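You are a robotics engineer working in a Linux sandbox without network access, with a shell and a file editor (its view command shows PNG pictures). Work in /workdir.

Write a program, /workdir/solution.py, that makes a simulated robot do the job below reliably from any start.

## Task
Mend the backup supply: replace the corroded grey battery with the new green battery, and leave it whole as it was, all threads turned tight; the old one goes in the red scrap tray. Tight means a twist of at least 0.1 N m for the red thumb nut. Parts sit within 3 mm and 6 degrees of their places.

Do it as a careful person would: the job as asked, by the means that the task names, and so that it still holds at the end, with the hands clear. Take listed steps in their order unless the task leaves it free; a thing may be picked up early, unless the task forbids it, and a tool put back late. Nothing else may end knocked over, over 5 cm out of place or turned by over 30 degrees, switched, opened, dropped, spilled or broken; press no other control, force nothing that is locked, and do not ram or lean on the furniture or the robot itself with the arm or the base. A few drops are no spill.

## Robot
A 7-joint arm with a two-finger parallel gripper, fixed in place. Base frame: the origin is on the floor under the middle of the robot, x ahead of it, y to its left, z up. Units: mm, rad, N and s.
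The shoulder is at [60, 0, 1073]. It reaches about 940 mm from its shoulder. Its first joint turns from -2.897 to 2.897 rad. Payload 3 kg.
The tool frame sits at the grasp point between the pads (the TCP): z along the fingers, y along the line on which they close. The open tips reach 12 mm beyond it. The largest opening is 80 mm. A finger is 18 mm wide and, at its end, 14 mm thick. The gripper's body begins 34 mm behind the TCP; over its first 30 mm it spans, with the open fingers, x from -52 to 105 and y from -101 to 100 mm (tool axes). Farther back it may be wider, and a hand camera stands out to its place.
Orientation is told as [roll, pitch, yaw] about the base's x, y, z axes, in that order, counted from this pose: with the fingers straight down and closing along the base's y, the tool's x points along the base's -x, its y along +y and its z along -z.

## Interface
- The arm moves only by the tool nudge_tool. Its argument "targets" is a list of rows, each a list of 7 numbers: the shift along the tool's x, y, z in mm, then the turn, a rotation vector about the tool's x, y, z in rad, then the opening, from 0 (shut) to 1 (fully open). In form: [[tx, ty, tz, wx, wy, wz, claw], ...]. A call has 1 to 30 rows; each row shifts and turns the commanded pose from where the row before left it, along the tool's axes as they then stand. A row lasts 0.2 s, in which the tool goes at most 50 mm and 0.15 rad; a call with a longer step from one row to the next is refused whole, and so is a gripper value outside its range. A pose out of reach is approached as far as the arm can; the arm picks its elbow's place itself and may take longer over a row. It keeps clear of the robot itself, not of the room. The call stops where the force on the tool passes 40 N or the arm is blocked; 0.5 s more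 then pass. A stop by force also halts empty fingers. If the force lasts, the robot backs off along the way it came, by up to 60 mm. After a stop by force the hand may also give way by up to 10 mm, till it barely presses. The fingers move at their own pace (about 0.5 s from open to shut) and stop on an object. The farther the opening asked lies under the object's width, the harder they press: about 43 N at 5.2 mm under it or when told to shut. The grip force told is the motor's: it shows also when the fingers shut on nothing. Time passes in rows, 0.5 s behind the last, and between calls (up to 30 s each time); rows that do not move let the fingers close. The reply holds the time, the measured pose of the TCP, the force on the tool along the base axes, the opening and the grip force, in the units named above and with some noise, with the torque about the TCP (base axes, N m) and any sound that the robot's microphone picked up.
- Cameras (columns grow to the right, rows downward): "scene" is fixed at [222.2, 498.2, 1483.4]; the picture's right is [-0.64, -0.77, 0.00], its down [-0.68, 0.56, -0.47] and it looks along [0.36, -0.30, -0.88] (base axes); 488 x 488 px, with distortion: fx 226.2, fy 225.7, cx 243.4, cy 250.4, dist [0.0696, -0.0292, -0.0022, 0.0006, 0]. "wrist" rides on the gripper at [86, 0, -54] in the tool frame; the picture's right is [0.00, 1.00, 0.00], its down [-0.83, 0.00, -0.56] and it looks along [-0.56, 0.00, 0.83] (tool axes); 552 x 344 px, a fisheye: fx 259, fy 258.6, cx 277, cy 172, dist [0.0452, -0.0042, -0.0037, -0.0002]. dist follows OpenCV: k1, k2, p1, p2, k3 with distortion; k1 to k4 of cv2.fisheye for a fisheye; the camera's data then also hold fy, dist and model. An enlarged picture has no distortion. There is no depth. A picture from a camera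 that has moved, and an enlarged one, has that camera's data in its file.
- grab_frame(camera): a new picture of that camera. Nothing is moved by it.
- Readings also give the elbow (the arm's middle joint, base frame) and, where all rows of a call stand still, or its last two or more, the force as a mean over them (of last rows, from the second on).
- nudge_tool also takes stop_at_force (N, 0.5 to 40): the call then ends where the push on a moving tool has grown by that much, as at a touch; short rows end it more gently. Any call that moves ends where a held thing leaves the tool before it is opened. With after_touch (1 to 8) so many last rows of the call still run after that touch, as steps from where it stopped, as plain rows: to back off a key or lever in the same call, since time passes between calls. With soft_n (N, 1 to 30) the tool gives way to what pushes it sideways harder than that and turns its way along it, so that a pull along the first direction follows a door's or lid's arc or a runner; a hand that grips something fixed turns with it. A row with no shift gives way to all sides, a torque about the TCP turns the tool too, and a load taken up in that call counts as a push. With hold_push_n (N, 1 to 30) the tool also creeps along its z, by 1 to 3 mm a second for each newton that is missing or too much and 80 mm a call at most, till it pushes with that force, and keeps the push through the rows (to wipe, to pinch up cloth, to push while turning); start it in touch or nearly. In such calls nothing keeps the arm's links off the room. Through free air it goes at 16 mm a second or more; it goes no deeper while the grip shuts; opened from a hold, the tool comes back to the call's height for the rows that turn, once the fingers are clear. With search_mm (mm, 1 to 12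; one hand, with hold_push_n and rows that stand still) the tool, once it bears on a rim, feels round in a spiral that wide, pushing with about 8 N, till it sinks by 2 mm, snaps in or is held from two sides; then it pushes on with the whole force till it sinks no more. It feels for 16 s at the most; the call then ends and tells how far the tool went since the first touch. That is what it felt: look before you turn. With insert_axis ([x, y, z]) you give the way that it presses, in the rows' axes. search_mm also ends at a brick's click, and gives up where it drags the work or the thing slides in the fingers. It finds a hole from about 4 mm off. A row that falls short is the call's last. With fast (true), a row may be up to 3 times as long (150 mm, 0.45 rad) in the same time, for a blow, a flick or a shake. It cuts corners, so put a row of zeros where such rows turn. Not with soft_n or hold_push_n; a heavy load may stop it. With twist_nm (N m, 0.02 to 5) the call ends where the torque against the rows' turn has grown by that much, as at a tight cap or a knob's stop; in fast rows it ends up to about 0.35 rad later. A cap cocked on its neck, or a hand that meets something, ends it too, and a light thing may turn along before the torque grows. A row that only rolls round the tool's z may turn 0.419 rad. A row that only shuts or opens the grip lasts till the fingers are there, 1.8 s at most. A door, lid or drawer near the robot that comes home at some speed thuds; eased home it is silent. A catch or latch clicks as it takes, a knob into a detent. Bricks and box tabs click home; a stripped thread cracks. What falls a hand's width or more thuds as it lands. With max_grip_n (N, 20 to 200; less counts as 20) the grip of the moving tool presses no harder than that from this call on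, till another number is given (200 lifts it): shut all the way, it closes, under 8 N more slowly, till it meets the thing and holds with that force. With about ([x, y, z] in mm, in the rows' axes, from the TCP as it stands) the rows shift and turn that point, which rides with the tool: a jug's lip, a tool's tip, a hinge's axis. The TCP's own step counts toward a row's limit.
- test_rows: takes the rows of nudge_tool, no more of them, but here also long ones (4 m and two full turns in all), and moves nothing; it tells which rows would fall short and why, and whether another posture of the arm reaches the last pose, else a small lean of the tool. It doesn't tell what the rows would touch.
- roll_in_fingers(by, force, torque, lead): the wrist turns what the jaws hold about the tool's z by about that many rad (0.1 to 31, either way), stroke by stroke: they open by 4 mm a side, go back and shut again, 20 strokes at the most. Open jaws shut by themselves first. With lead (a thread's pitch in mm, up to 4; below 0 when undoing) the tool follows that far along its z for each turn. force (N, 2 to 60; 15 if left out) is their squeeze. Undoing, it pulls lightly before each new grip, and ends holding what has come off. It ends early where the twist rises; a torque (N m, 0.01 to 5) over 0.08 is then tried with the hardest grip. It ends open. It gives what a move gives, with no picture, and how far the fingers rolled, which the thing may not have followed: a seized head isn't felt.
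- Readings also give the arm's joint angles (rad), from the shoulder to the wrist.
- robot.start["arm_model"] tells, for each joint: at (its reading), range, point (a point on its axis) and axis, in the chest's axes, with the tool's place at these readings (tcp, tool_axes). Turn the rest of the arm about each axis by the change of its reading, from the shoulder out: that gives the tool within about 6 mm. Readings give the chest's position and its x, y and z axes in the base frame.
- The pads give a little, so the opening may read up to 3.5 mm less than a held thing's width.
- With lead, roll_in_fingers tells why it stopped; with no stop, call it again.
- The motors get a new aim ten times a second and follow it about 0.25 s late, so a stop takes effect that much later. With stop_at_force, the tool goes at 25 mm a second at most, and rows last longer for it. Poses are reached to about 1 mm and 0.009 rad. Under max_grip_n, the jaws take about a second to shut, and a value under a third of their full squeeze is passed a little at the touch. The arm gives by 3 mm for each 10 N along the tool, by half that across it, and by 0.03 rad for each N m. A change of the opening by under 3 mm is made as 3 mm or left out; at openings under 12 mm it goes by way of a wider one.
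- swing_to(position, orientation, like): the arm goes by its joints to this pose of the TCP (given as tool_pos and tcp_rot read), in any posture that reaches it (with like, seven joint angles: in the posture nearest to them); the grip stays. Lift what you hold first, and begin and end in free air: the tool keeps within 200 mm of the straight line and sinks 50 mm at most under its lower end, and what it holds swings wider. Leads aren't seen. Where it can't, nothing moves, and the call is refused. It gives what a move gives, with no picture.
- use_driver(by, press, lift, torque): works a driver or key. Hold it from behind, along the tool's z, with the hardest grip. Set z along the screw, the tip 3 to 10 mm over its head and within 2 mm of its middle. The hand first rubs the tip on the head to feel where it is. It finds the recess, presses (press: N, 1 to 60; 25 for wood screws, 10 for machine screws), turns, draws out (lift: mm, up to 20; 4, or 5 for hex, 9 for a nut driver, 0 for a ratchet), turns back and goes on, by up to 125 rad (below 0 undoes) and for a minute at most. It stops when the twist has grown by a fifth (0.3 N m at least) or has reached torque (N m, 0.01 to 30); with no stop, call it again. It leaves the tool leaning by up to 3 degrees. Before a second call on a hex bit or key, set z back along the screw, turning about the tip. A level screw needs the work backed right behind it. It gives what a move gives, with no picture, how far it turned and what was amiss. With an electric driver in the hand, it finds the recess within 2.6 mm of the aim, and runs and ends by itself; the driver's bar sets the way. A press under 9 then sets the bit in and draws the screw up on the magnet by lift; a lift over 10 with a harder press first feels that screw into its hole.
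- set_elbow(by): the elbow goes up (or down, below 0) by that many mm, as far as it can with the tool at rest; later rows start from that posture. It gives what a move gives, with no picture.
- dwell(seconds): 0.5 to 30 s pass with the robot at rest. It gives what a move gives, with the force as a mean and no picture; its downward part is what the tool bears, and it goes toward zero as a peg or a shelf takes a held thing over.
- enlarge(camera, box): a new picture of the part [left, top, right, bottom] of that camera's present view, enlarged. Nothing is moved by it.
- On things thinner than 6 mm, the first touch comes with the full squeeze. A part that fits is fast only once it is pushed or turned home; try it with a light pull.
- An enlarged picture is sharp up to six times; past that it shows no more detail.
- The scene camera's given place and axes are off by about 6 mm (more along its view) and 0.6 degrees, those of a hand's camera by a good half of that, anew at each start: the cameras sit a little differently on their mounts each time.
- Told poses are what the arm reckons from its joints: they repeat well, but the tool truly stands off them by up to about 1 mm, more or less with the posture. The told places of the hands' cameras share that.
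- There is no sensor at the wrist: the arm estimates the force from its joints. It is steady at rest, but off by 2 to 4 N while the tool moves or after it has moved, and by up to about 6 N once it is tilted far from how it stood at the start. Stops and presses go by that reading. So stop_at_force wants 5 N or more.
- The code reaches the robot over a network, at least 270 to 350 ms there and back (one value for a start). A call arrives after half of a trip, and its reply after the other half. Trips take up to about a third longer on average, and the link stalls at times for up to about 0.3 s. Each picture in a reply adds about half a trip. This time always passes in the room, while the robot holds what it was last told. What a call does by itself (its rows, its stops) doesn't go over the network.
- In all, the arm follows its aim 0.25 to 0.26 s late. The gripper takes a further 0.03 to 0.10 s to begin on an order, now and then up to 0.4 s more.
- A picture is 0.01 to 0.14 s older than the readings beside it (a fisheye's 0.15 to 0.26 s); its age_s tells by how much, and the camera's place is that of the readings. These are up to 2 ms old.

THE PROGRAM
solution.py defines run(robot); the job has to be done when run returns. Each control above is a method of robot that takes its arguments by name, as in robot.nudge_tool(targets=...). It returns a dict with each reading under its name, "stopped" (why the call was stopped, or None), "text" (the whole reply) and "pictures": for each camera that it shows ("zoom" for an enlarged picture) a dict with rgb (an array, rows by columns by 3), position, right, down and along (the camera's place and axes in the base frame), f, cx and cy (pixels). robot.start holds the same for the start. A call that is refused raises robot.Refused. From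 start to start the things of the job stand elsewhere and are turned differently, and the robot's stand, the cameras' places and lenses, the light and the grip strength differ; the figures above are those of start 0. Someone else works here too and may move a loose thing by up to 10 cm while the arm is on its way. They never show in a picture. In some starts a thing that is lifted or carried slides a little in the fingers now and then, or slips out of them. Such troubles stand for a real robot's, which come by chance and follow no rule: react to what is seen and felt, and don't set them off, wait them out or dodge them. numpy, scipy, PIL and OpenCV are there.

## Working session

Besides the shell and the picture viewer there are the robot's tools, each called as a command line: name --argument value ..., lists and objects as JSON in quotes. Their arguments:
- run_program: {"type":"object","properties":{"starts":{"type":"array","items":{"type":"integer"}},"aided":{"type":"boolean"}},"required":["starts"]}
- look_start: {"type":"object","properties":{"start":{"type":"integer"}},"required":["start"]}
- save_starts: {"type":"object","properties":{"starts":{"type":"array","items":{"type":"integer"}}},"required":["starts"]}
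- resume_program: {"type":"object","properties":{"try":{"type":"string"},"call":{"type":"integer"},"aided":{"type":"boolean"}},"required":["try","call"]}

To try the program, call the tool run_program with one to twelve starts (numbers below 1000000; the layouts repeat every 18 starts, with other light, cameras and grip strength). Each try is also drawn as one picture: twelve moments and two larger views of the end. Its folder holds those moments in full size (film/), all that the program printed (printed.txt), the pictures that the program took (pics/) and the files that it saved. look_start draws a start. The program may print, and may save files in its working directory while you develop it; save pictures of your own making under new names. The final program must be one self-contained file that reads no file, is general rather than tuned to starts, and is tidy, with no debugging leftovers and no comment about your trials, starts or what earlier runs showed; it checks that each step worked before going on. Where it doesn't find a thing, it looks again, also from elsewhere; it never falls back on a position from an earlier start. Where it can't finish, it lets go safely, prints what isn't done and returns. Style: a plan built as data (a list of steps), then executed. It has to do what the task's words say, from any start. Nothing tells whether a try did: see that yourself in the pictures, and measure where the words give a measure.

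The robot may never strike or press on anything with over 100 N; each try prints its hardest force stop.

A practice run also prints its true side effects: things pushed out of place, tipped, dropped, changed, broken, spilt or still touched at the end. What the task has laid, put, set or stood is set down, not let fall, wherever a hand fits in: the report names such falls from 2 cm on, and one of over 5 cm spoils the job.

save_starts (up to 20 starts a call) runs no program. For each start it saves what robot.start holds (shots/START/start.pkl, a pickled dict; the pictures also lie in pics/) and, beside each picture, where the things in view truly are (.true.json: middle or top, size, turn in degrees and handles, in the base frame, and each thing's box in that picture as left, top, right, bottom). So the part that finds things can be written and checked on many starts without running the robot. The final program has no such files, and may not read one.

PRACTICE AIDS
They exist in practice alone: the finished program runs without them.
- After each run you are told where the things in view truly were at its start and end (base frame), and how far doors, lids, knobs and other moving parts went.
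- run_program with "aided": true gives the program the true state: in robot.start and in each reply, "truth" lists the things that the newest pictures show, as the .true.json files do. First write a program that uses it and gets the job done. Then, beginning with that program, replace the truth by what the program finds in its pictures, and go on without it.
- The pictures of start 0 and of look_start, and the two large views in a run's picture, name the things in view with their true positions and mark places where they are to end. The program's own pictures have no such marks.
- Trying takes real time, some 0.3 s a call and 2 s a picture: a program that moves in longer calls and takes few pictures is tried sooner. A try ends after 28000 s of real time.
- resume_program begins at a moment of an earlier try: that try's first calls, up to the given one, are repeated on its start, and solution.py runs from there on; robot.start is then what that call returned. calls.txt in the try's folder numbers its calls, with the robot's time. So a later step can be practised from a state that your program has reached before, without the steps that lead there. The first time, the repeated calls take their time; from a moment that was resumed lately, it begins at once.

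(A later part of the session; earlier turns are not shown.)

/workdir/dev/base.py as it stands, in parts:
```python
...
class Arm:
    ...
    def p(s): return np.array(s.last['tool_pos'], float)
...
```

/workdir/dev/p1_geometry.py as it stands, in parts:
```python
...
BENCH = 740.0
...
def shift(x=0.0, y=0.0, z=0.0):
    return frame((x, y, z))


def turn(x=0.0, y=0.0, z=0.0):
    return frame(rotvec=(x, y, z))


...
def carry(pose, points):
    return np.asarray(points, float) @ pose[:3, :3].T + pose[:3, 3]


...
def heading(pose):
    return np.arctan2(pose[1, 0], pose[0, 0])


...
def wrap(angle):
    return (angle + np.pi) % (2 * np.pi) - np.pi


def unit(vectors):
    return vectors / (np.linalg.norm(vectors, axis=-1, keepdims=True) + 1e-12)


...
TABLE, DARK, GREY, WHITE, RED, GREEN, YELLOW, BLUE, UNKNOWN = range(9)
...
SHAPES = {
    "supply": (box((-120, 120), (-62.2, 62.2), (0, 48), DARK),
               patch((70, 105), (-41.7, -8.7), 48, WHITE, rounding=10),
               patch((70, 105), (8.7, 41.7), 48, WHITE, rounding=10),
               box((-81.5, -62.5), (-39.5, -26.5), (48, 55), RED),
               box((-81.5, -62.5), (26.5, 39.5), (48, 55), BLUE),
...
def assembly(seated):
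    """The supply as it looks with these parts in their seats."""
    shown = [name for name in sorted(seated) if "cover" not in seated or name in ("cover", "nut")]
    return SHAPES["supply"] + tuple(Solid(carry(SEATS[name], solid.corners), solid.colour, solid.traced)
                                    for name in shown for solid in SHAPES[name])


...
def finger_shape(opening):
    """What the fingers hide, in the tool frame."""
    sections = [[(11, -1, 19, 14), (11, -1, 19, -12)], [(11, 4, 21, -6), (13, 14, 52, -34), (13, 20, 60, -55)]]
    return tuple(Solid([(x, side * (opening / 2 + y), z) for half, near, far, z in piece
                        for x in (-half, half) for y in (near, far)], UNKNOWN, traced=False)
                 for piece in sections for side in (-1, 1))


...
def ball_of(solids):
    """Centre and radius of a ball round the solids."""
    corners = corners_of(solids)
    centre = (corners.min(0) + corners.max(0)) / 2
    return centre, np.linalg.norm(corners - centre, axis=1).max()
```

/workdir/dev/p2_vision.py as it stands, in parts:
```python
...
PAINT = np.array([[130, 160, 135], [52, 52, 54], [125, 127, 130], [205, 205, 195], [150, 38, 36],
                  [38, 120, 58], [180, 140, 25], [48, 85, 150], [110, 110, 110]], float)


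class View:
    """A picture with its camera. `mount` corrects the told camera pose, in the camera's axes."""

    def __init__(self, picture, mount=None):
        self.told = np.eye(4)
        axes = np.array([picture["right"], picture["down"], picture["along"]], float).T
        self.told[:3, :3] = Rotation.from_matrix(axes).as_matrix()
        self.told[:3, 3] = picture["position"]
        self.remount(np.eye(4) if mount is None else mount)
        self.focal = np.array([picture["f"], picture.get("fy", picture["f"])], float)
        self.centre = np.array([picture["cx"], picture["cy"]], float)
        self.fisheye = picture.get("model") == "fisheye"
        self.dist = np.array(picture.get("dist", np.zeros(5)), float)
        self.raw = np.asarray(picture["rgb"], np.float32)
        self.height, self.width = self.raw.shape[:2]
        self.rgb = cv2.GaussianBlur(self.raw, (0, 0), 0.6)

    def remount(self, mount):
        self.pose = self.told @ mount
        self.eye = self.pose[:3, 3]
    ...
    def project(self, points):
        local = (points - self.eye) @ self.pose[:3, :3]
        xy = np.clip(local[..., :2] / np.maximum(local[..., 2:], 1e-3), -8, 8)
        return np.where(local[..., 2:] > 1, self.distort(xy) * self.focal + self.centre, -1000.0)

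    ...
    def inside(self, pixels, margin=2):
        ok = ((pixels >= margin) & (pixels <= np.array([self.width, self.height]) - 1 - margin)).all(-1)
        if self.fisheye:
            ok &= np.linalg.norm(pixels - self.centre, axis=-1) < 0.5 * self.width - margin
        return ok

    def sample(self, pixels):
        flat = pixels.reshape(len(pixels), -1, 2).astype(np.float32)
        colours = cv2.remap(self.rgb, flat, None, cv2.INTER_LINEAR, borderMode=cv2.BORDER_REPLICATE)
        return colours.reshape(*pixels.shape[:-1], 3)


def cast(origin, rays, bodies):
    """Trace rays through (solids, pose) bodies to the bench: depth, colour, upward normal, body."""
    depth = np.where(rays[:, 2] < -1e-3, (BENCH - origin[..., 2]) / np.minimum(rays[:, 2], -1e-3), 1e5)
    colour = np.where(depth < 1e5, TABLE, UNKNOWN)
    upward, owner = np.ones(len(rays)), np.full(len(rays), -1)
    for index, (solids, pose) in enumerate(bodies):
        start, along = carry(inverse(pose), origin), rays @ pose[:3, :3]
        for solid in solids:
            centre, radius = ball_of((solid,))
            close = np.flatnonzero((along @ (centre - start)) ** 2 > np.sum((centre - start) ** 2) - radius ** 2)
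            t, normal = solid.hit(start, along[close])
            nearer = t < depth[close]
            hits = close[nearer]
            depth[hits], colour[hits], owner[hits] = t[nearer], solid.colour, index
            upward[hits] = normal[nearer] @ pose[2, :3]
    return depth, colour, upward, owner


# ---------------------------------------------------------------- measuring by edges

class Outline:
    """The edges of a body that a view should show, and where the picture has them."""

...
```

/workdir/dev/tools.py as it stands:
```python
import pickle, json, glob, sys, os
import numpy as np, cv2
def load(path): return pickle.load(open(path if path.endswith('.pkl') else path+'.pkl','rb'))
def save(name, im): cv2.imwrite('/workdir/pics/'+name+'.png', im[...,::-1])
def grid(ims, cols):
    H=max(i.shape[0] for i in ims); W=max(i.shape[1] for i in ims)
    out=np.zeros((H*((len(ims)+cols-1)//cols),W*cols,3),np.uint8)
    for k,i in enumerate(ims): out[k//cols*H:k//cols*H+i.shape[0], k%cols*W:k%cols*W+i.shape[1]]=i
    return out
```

View /workdir/pics/m.png

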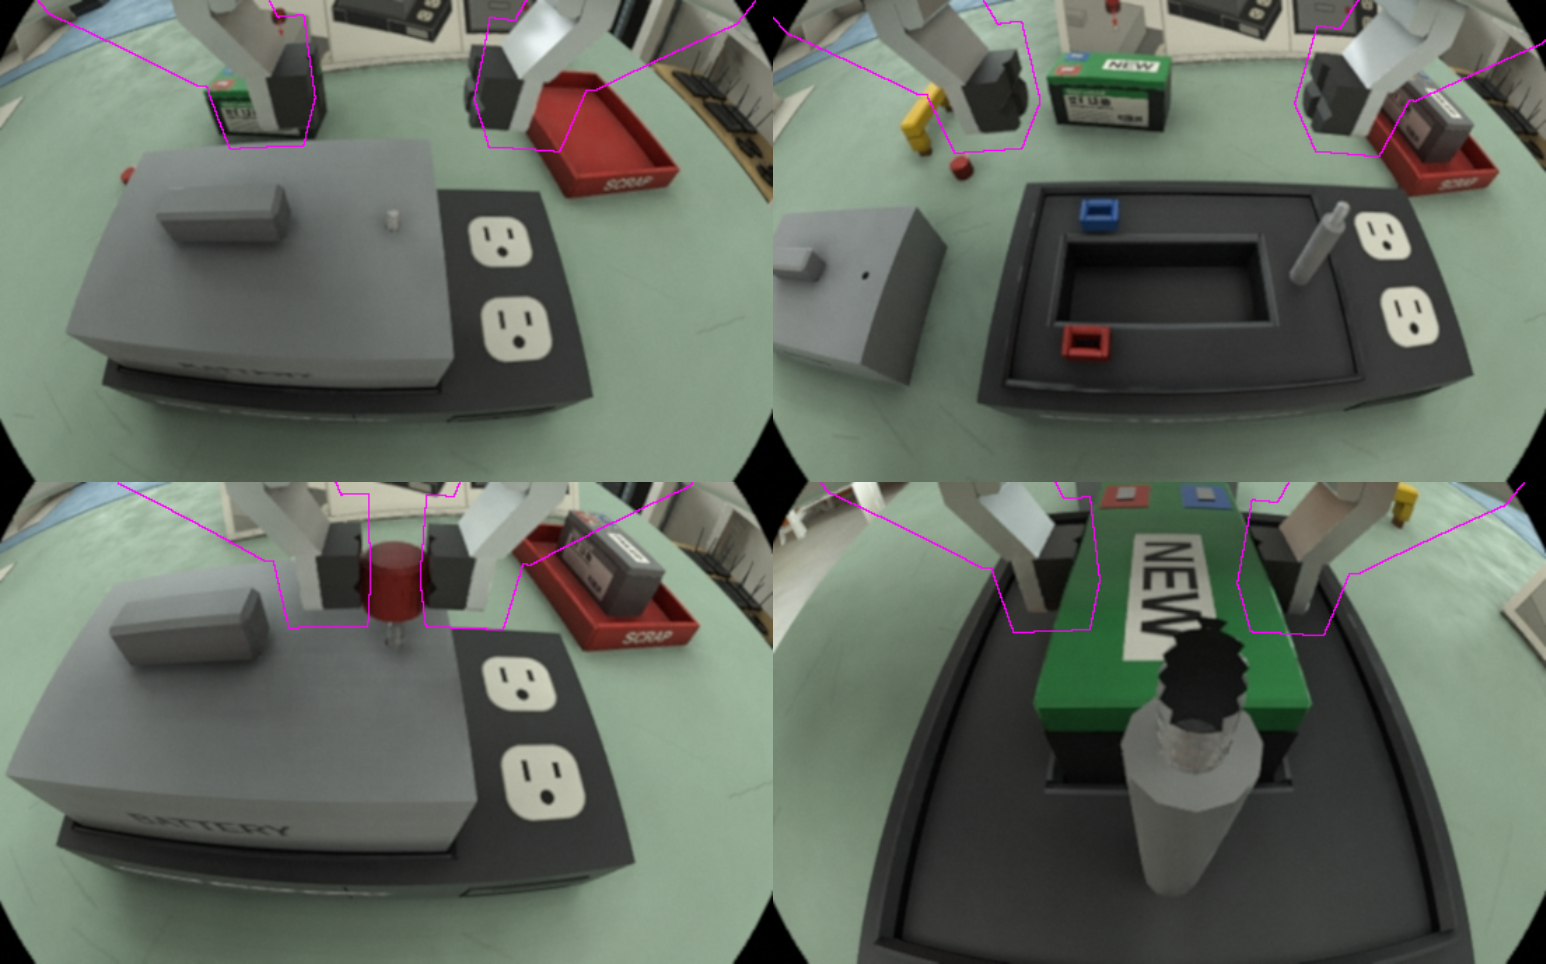

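```bash
cd /workdir; python3 - <<'E'
s=open('dev/p1_geometry.py').read()
s=s.replace("[[(11, -1, 19, 14), (11, -1, 19, -12)], [(11, 4, 21, -6), (13, 14, 52, -34), (13, 20, 60, -55)]]","[[(7.5, 0.5, 15, 11), (7.5, 0.5, 15, -9)], [(8, 6, 16, -1), (9, 18, 33, -22), (10, 16, 34, -45)]]")
open('dev/p1_geometry.py','w').write(s)

s=open('dev/p2_vision.py').read()
s=s.replace('''                  [38, 120, 58], [180, 140, 25], [48, 85, 150], [110, 110, 110]], float)
''','''                  [38, 120, 58], [180, 140, 25], [48, 85, 150], [110, 110, 110]], float)
TINT_SPREAD = np.array([0.065, 0.13, 0.075, 0.08, 0.3, 0.24, 0.3, 0.25])
BRIGHTNESS = np.array([[70, 190], [0, 70], [62, 175], [165, 300], [25, 125], [28, 120], [50, 160], [45, 160]])


def tint_of(rgb):
    """Red and blue against green, whatever the brightness."""
    logs = np.log(rgb + 10)
    return logs[..., ::2] - logs[..., 1:2]
''')
s=s.replace('''    def sample(self, pixels):
        flat = pixels.reshape(len(pixels), -1, 2).astype(np.float32)
        colours = cv2.remap(self.rgb, flat, None, cv2.INTER_LINEAR, borderMode=cv2.BORDER_REPLICATE)
        return colours.reshape(*pixels.shape[:-1], 3)
''','''    def sample(self, pixels):
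        flat = pixels.reshape(len(pixels), -1, 2).astype(np.float32)
        colours = cv2.remap(self.rgb, flat, None, cv2.INTER_LINEAR, borderMode=cv2.BORDER_REPLICATE)
        return colours.reshape(*pixels.shape[:-1], 3)

    def balance(self):
        """Take out exposure and colour cast, by the pale green of the bench."""
        pixels = np.mgrid[:self.width:4, :self.height:4].reshape(2, -1).T
        rays, rgb = self.rays(pixels), self.rgb[pixels[:, 1], pixels[:, 0]]
        spots = self.eye + rays * (BENCH - self.eye[2]) / np.minimum(rays[:, 2:], -1e-3)
        rgb = rgb[(np.linalg.norm(spots[:, :2], axis=1) < 1100) & (rgb[:, 1] > 70)]
        tint = tint_of(rgb)
        rgb = rgb[(tint.sum(1) < -0.2) & (tint.max(1) < -0.02) & (tint.min(1) > -0.45)]
        if len(rgb) > 150:
            self.rgb *= (PAINT[TABLE] / np.median(rgb, axis=0)).astype(np.float32)

    def colours(self, points):
        """How likely each colour is where these points are seen, and whether they are in sight."""
        pixels = self.project(points)
        rgb = self.sample(pixels)
        off = np.linalg.norm(tint_of(rgb)[..., None, :] - tint_of(PAINT[:UNKNOWN]), axis=-1) / TINT_SPREAD
        level = np.log(rgb.mean(-1, keepdims=True) + 10)
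        dim = (level - np.clip(level, *np.log(BRIGHTNESS.T + 10))) / 0.12
        likely = np.exp(-0.5 * (off ** 2 + dim ** 2))
        sight = self.inside(pixels)
        sight[sight] = cast(self.eye, unit(points[sight] - self.eye), self.hand)[3] < 0
        return (likely / (likely.sum(-1, keepdims=True) + 0.03)).astype(np.float32), sight
''')
s=s.replace('''        self.rgb = cv2.GaussianBlur(self.raw, (0, 0), 0.6)
''','''        self.rgb = cv2.GaussianBlur(self.raw, (0, 0), 0.6)
        self.hand = []
        self.balance()
''')
s+='''

# ---------------------------------------------------------------- finding by colour

def lattice(centre, cell, count):
    """A level square of points, `count` cells to each side of the centre."""
    steps = np.arange(-count, count + 1) * cell
    return np.stack(np.meshgrid(centre[0] + steps, centre[1] + steps, centre[2], indexing="ij"), -1)[:, :, 0]


def stencil(view, solids, pose, cell, others=()):
    """A level lattice through a body, and the weight of each colour that should be seen at its points."""
    centre, radius = ball_of(solids)
    points = lattice(carry(pose, centre), cell, int(1.15 * radius / cell) + 4)
    rays = unit(points - view.eye).reshape(-1, 3)
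    _, colour, _, owner = (a.reshape(points.shape[:2]) for a in cast(view.eye, rays, [(solids, pose), *others]))
    around = ndimage.binary_dilation(owner == 0, iterations=3) & (owner < 0)
    masks = np.stack([around] + [(owner == 0) & (colour == k) for k in range(1, UNKNOWN)], -1)
    weights = masks / np.sqrt(masks.sum((0, 1)) + 5)
    return points, (weights / max(weights.sum(), 1e-6)).astype(np.float32)


def likeness(view, solids, pose, others):
    """How well the colours fit a body at this pose, and the share of it that is in sight."""
    points, weights = stencil(view, solids, pose, ball_of(solids)[1] / 22, others)
    colours, sight = view.colours(points)
    seen = weights[sight].sum()
    return float((weights * colours)[sight].sum() / max(seen, 1e-6)), float(seen)


def seeds(view, solids, rest, around, radius):
    """Places where a blob of the body's colours and size lies on the bench."""
    centre, size = ball_of(solids)
    cell = max(size / 7, radius / 110)
    points = lattice((*around[:2], carry(rest, centre)[2]), cell, int((radius + size) / cell))
    colours, sight = view.colours(points)
    colours *= sight[..., None]
    own = colours[..., sorted({solid.colour for solid in solids} - {UNKNOWN})]
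    own = np.prod([ndimage.gaussian_filter(layer, 0.4 * size / cell) + 0.02 for layer in own.transpose(2, 0, 1)], 0)
    bench = ndimage.gaussian_filter(colours[..., TABLE], 1.1 * size / cell)
    merit = own * bench ** 2 * (np.linalg.norm(points[..., :2] - around[:2], axis=-1) < radius)
    peaks = (merit == ndimage.maximum_filter(merit, int(size / cell) + 1)) & (merit > 0.02 * merit.max())
    return points[peaks][np.argsort(-merit[peaks])[:5]]


def candidates(view, solids, rest, around, radius):
    """Rough poses of a body that lies as `rest` does but is turned and shifted on the bench, best first."""
    centre, size = ball_of(solids)
    cell, found = size / 16, []
    for seed in seeds(view, solids, rest, around, radius):
        colours, sight = view.colours(lattice(seed, cell, int(1.15 * size / cell) + 16))
        colours[~sight] = 0.4
        poses, scores = [], []
        for yaw in np.arange(36) * np.pi / 18:
            pose = turn(z=yaw) @ rest
            pose[:2, 3] += seed[:2] - carry(pose, centre)[:2]
            weights = stencil(view, solids, pose, cell)[1]
            score = sum(cv2.matchTemplate(colours[..., k], weights[..., k], cv2.TM_CCORR)
                        for k in np.flatnonzero(weights.any((0, 1))))
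            best = np.array(np.unravel_index(score.argmax(), score.shape))
            poses.append(shift(*(best - len(score) // 2) * cell) @ pose)
            scores.append(score.max())
        peaks = np.flatnonzero(scores == ndimage.maximum_filter1d(scores, 7, mode="wrap"))
        found += [(scores[k], poses[k]) for k in peaks]
    return sorted(found, key=lambda entry: -entry[0])
'''
open('dev/p2_vision.py','w').write(s)
E
cat > dev/t5.py <<'E'
exec(open('/workdir/dev/lib.py').read())
import time
cam=sys.argv[1]
ims=[]
for s in range(18):
    d=load(f'shots/{s}/start'); v=View(d['pictures'][cam])
    T={x['name']:x for c in ('scene','wrist') for x in json.load(open(f'shots/{s}/pics/000_{c}.true.json'))['things']}
    px=np.stack(np.meshgrid(np.arange(v.width),np.arange(v.height)),-1)
    c,_=v.colours(v.eye+100*v.rays(px)); 
    ims.append(np.clip(c@PAINT[:8]+(1-c.sum(-1,keepdims=True))*np.array([255,0,255]),0,255).astype(np.uint8))
    out=[]
    for n,sol,tn in [('S',assembly(frozenset(['cover','nut'])),'small backup supply'),('B',SHAPES['new battery'],'new green battery'),('T',SHAPES['tray'],'red scrap tray')]:
        t0=time.time(); C=candidates(v,sol,shift(z=BENCH),np.array([60,0.]),950)
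        t=T[tn]; p=np.array(t.get('centre',t.get('top')))
        if not C: out.append(f'{n} none'); continue
        sc,P=C[0]
        other=[a for a,Q in C if np.linalg.norm(Q[:2,3]-p[:2])>60]
        out.append(f"{n} {sc:.2f}/{C[1][0] if len(C)>1 else 0:.2f}/{max(other+[0]):.2f} d{np.linalg.norm(P[:2,3]-p[:2]):4.0f} a{np.degrees(wrap(heading(P)-np.radians(t['yaw']))):5.0f} {time.time()-t0:.1f}s")
    print(s,' | '.join(out))
save('m',grid(ims[:12],4))
E
python3 dev/t5.py scene
```

```text
0 S 0.62/0.55/0.45 d  15 a   -5 0.7s | B 0.54/0.38/0.34 d  10 a   -1 0.8s | T 0.77/0.77/0.40 d  13 a   -5 0.5s
1 S 0.70/0.54/0.41 d   2 a   -0 0.7s | B 0.54/0.43/0.32 d   5 a   -3 0.9s | T 0.76/0.76/0.40 d   5 a    5 0.4s
2 S 0.68/0.56/0.46 d  12 a    3 0.8s | B 0.58/0.40/0.33 d   5 a    2 0.9s | T 0.76/0.76/0.40 d  10 a  175 0.4s
3 S 0.65/0.57/0.39 d  29 a   -3 0.8s | B 0.54/0.47/0.36 d  19 a   -6 0.9s | T 0.72/0.72/0.40 d  33 a    2 0.2s
4 S 0.66/0.54/0.45 d  11 a    4 0.8s | B 0.57/0.40/0.29 d  13 a    4 0.9s | T 0.79/0.79/0.40 d  12 a  175 0.5s
5 S 0.67/0.55/0.46 d  13 a   -4 0.9s | B 0.56/0.48/0.29 d   8 a    4 0.9s | T 0.75/0.75/0.40 d  10 a   -5 0.3s
6 S 0.63/0.54/0.38 d  27 a    4 0.7s | B 0.54/0.46/0.31 d  24 a   -2 0.9s | T 0.65/0.65/0.39 d  43 a -180 0.4s
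7 S 0.70/0.56/0.56 d  16 a    2 0.7s | B 0.51/0.44/0.31 d  16 a    1 0.9s | T 0.78/0.78/0.40 d  13 a    0 0.4s
8 S 0.68/0.54/0.51 d  34 a   -1 0.9s | B 0.52/0.43/0.36 d  22 a    1 0.8s | T 0.63/0.63/0.41 d  53 a  -10 0.4s
9 S 0.67/0.55/0.37 d  11 a    4 0.7s | B 0.54/0.40/0.32 d   8 a   -4 0.8s | T 0.78/0.78/0.42 d   8 a -180 0.4s
10 S 0.62/0.49/0.38 d   8 a   -3 0.7s | B 0.54/0.42/0.25 d   9 a    0 0.9s | T 0.74/0.74/0.40 d  12 a    5 0.3s
11 S 0.64/0.56/0.43 d  10 a   -5 0.7s | B 0.56/0.43/0.33 d   3 a   -2 0.8s | T 0.79/0.79/0.40 d   8 a   -5 0.4s
12 S 0.58/0.48/0.42 d   3 a    2 0.7s | B 0.52/0.42/0.33 d   3 a    4 0.9s | T 0.78/0.78/0.41 d   9 a    5 0.3s
13 S 0.68/0.55/0.40 d   4 a   -1 0.9s | B 0.50/0.43/0.36 d   9 a   -4 0.9s | T 0.83/0.83/0.41 d   9 a -177 0.4s
14 S 0.69/0.55/0.55 d   2 a    3 0.8s | B 0.49/0.43/0.31 d   5 a   -6 0.9s | T 0.76/0.76/0.41 d   1 a    0 0.4s
15 S 0.60/0.48/0.39 d   8 a   -5 0.8s | B 0.51/0.37/0.31 d   8 a   -6 0.9s | T 0.72/0.72/0.41 d   4 a    5 0.4s
16 S 0.60/0.48/0.43 d   7 a    3 0.8s | B 0.57/0.45/0.27 d   3 a    0 0.9s | T 0.74/0.74/0.40 d   9 a   -5 0.4s
17 S 0.67/0.56/0.56 d  11 a    1 0.8s | B 0.50/0.41/0.35 d   9 a   -1 0.9s | T 0.75/0.75/0.40 d  13 a   -7 0.5s
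```

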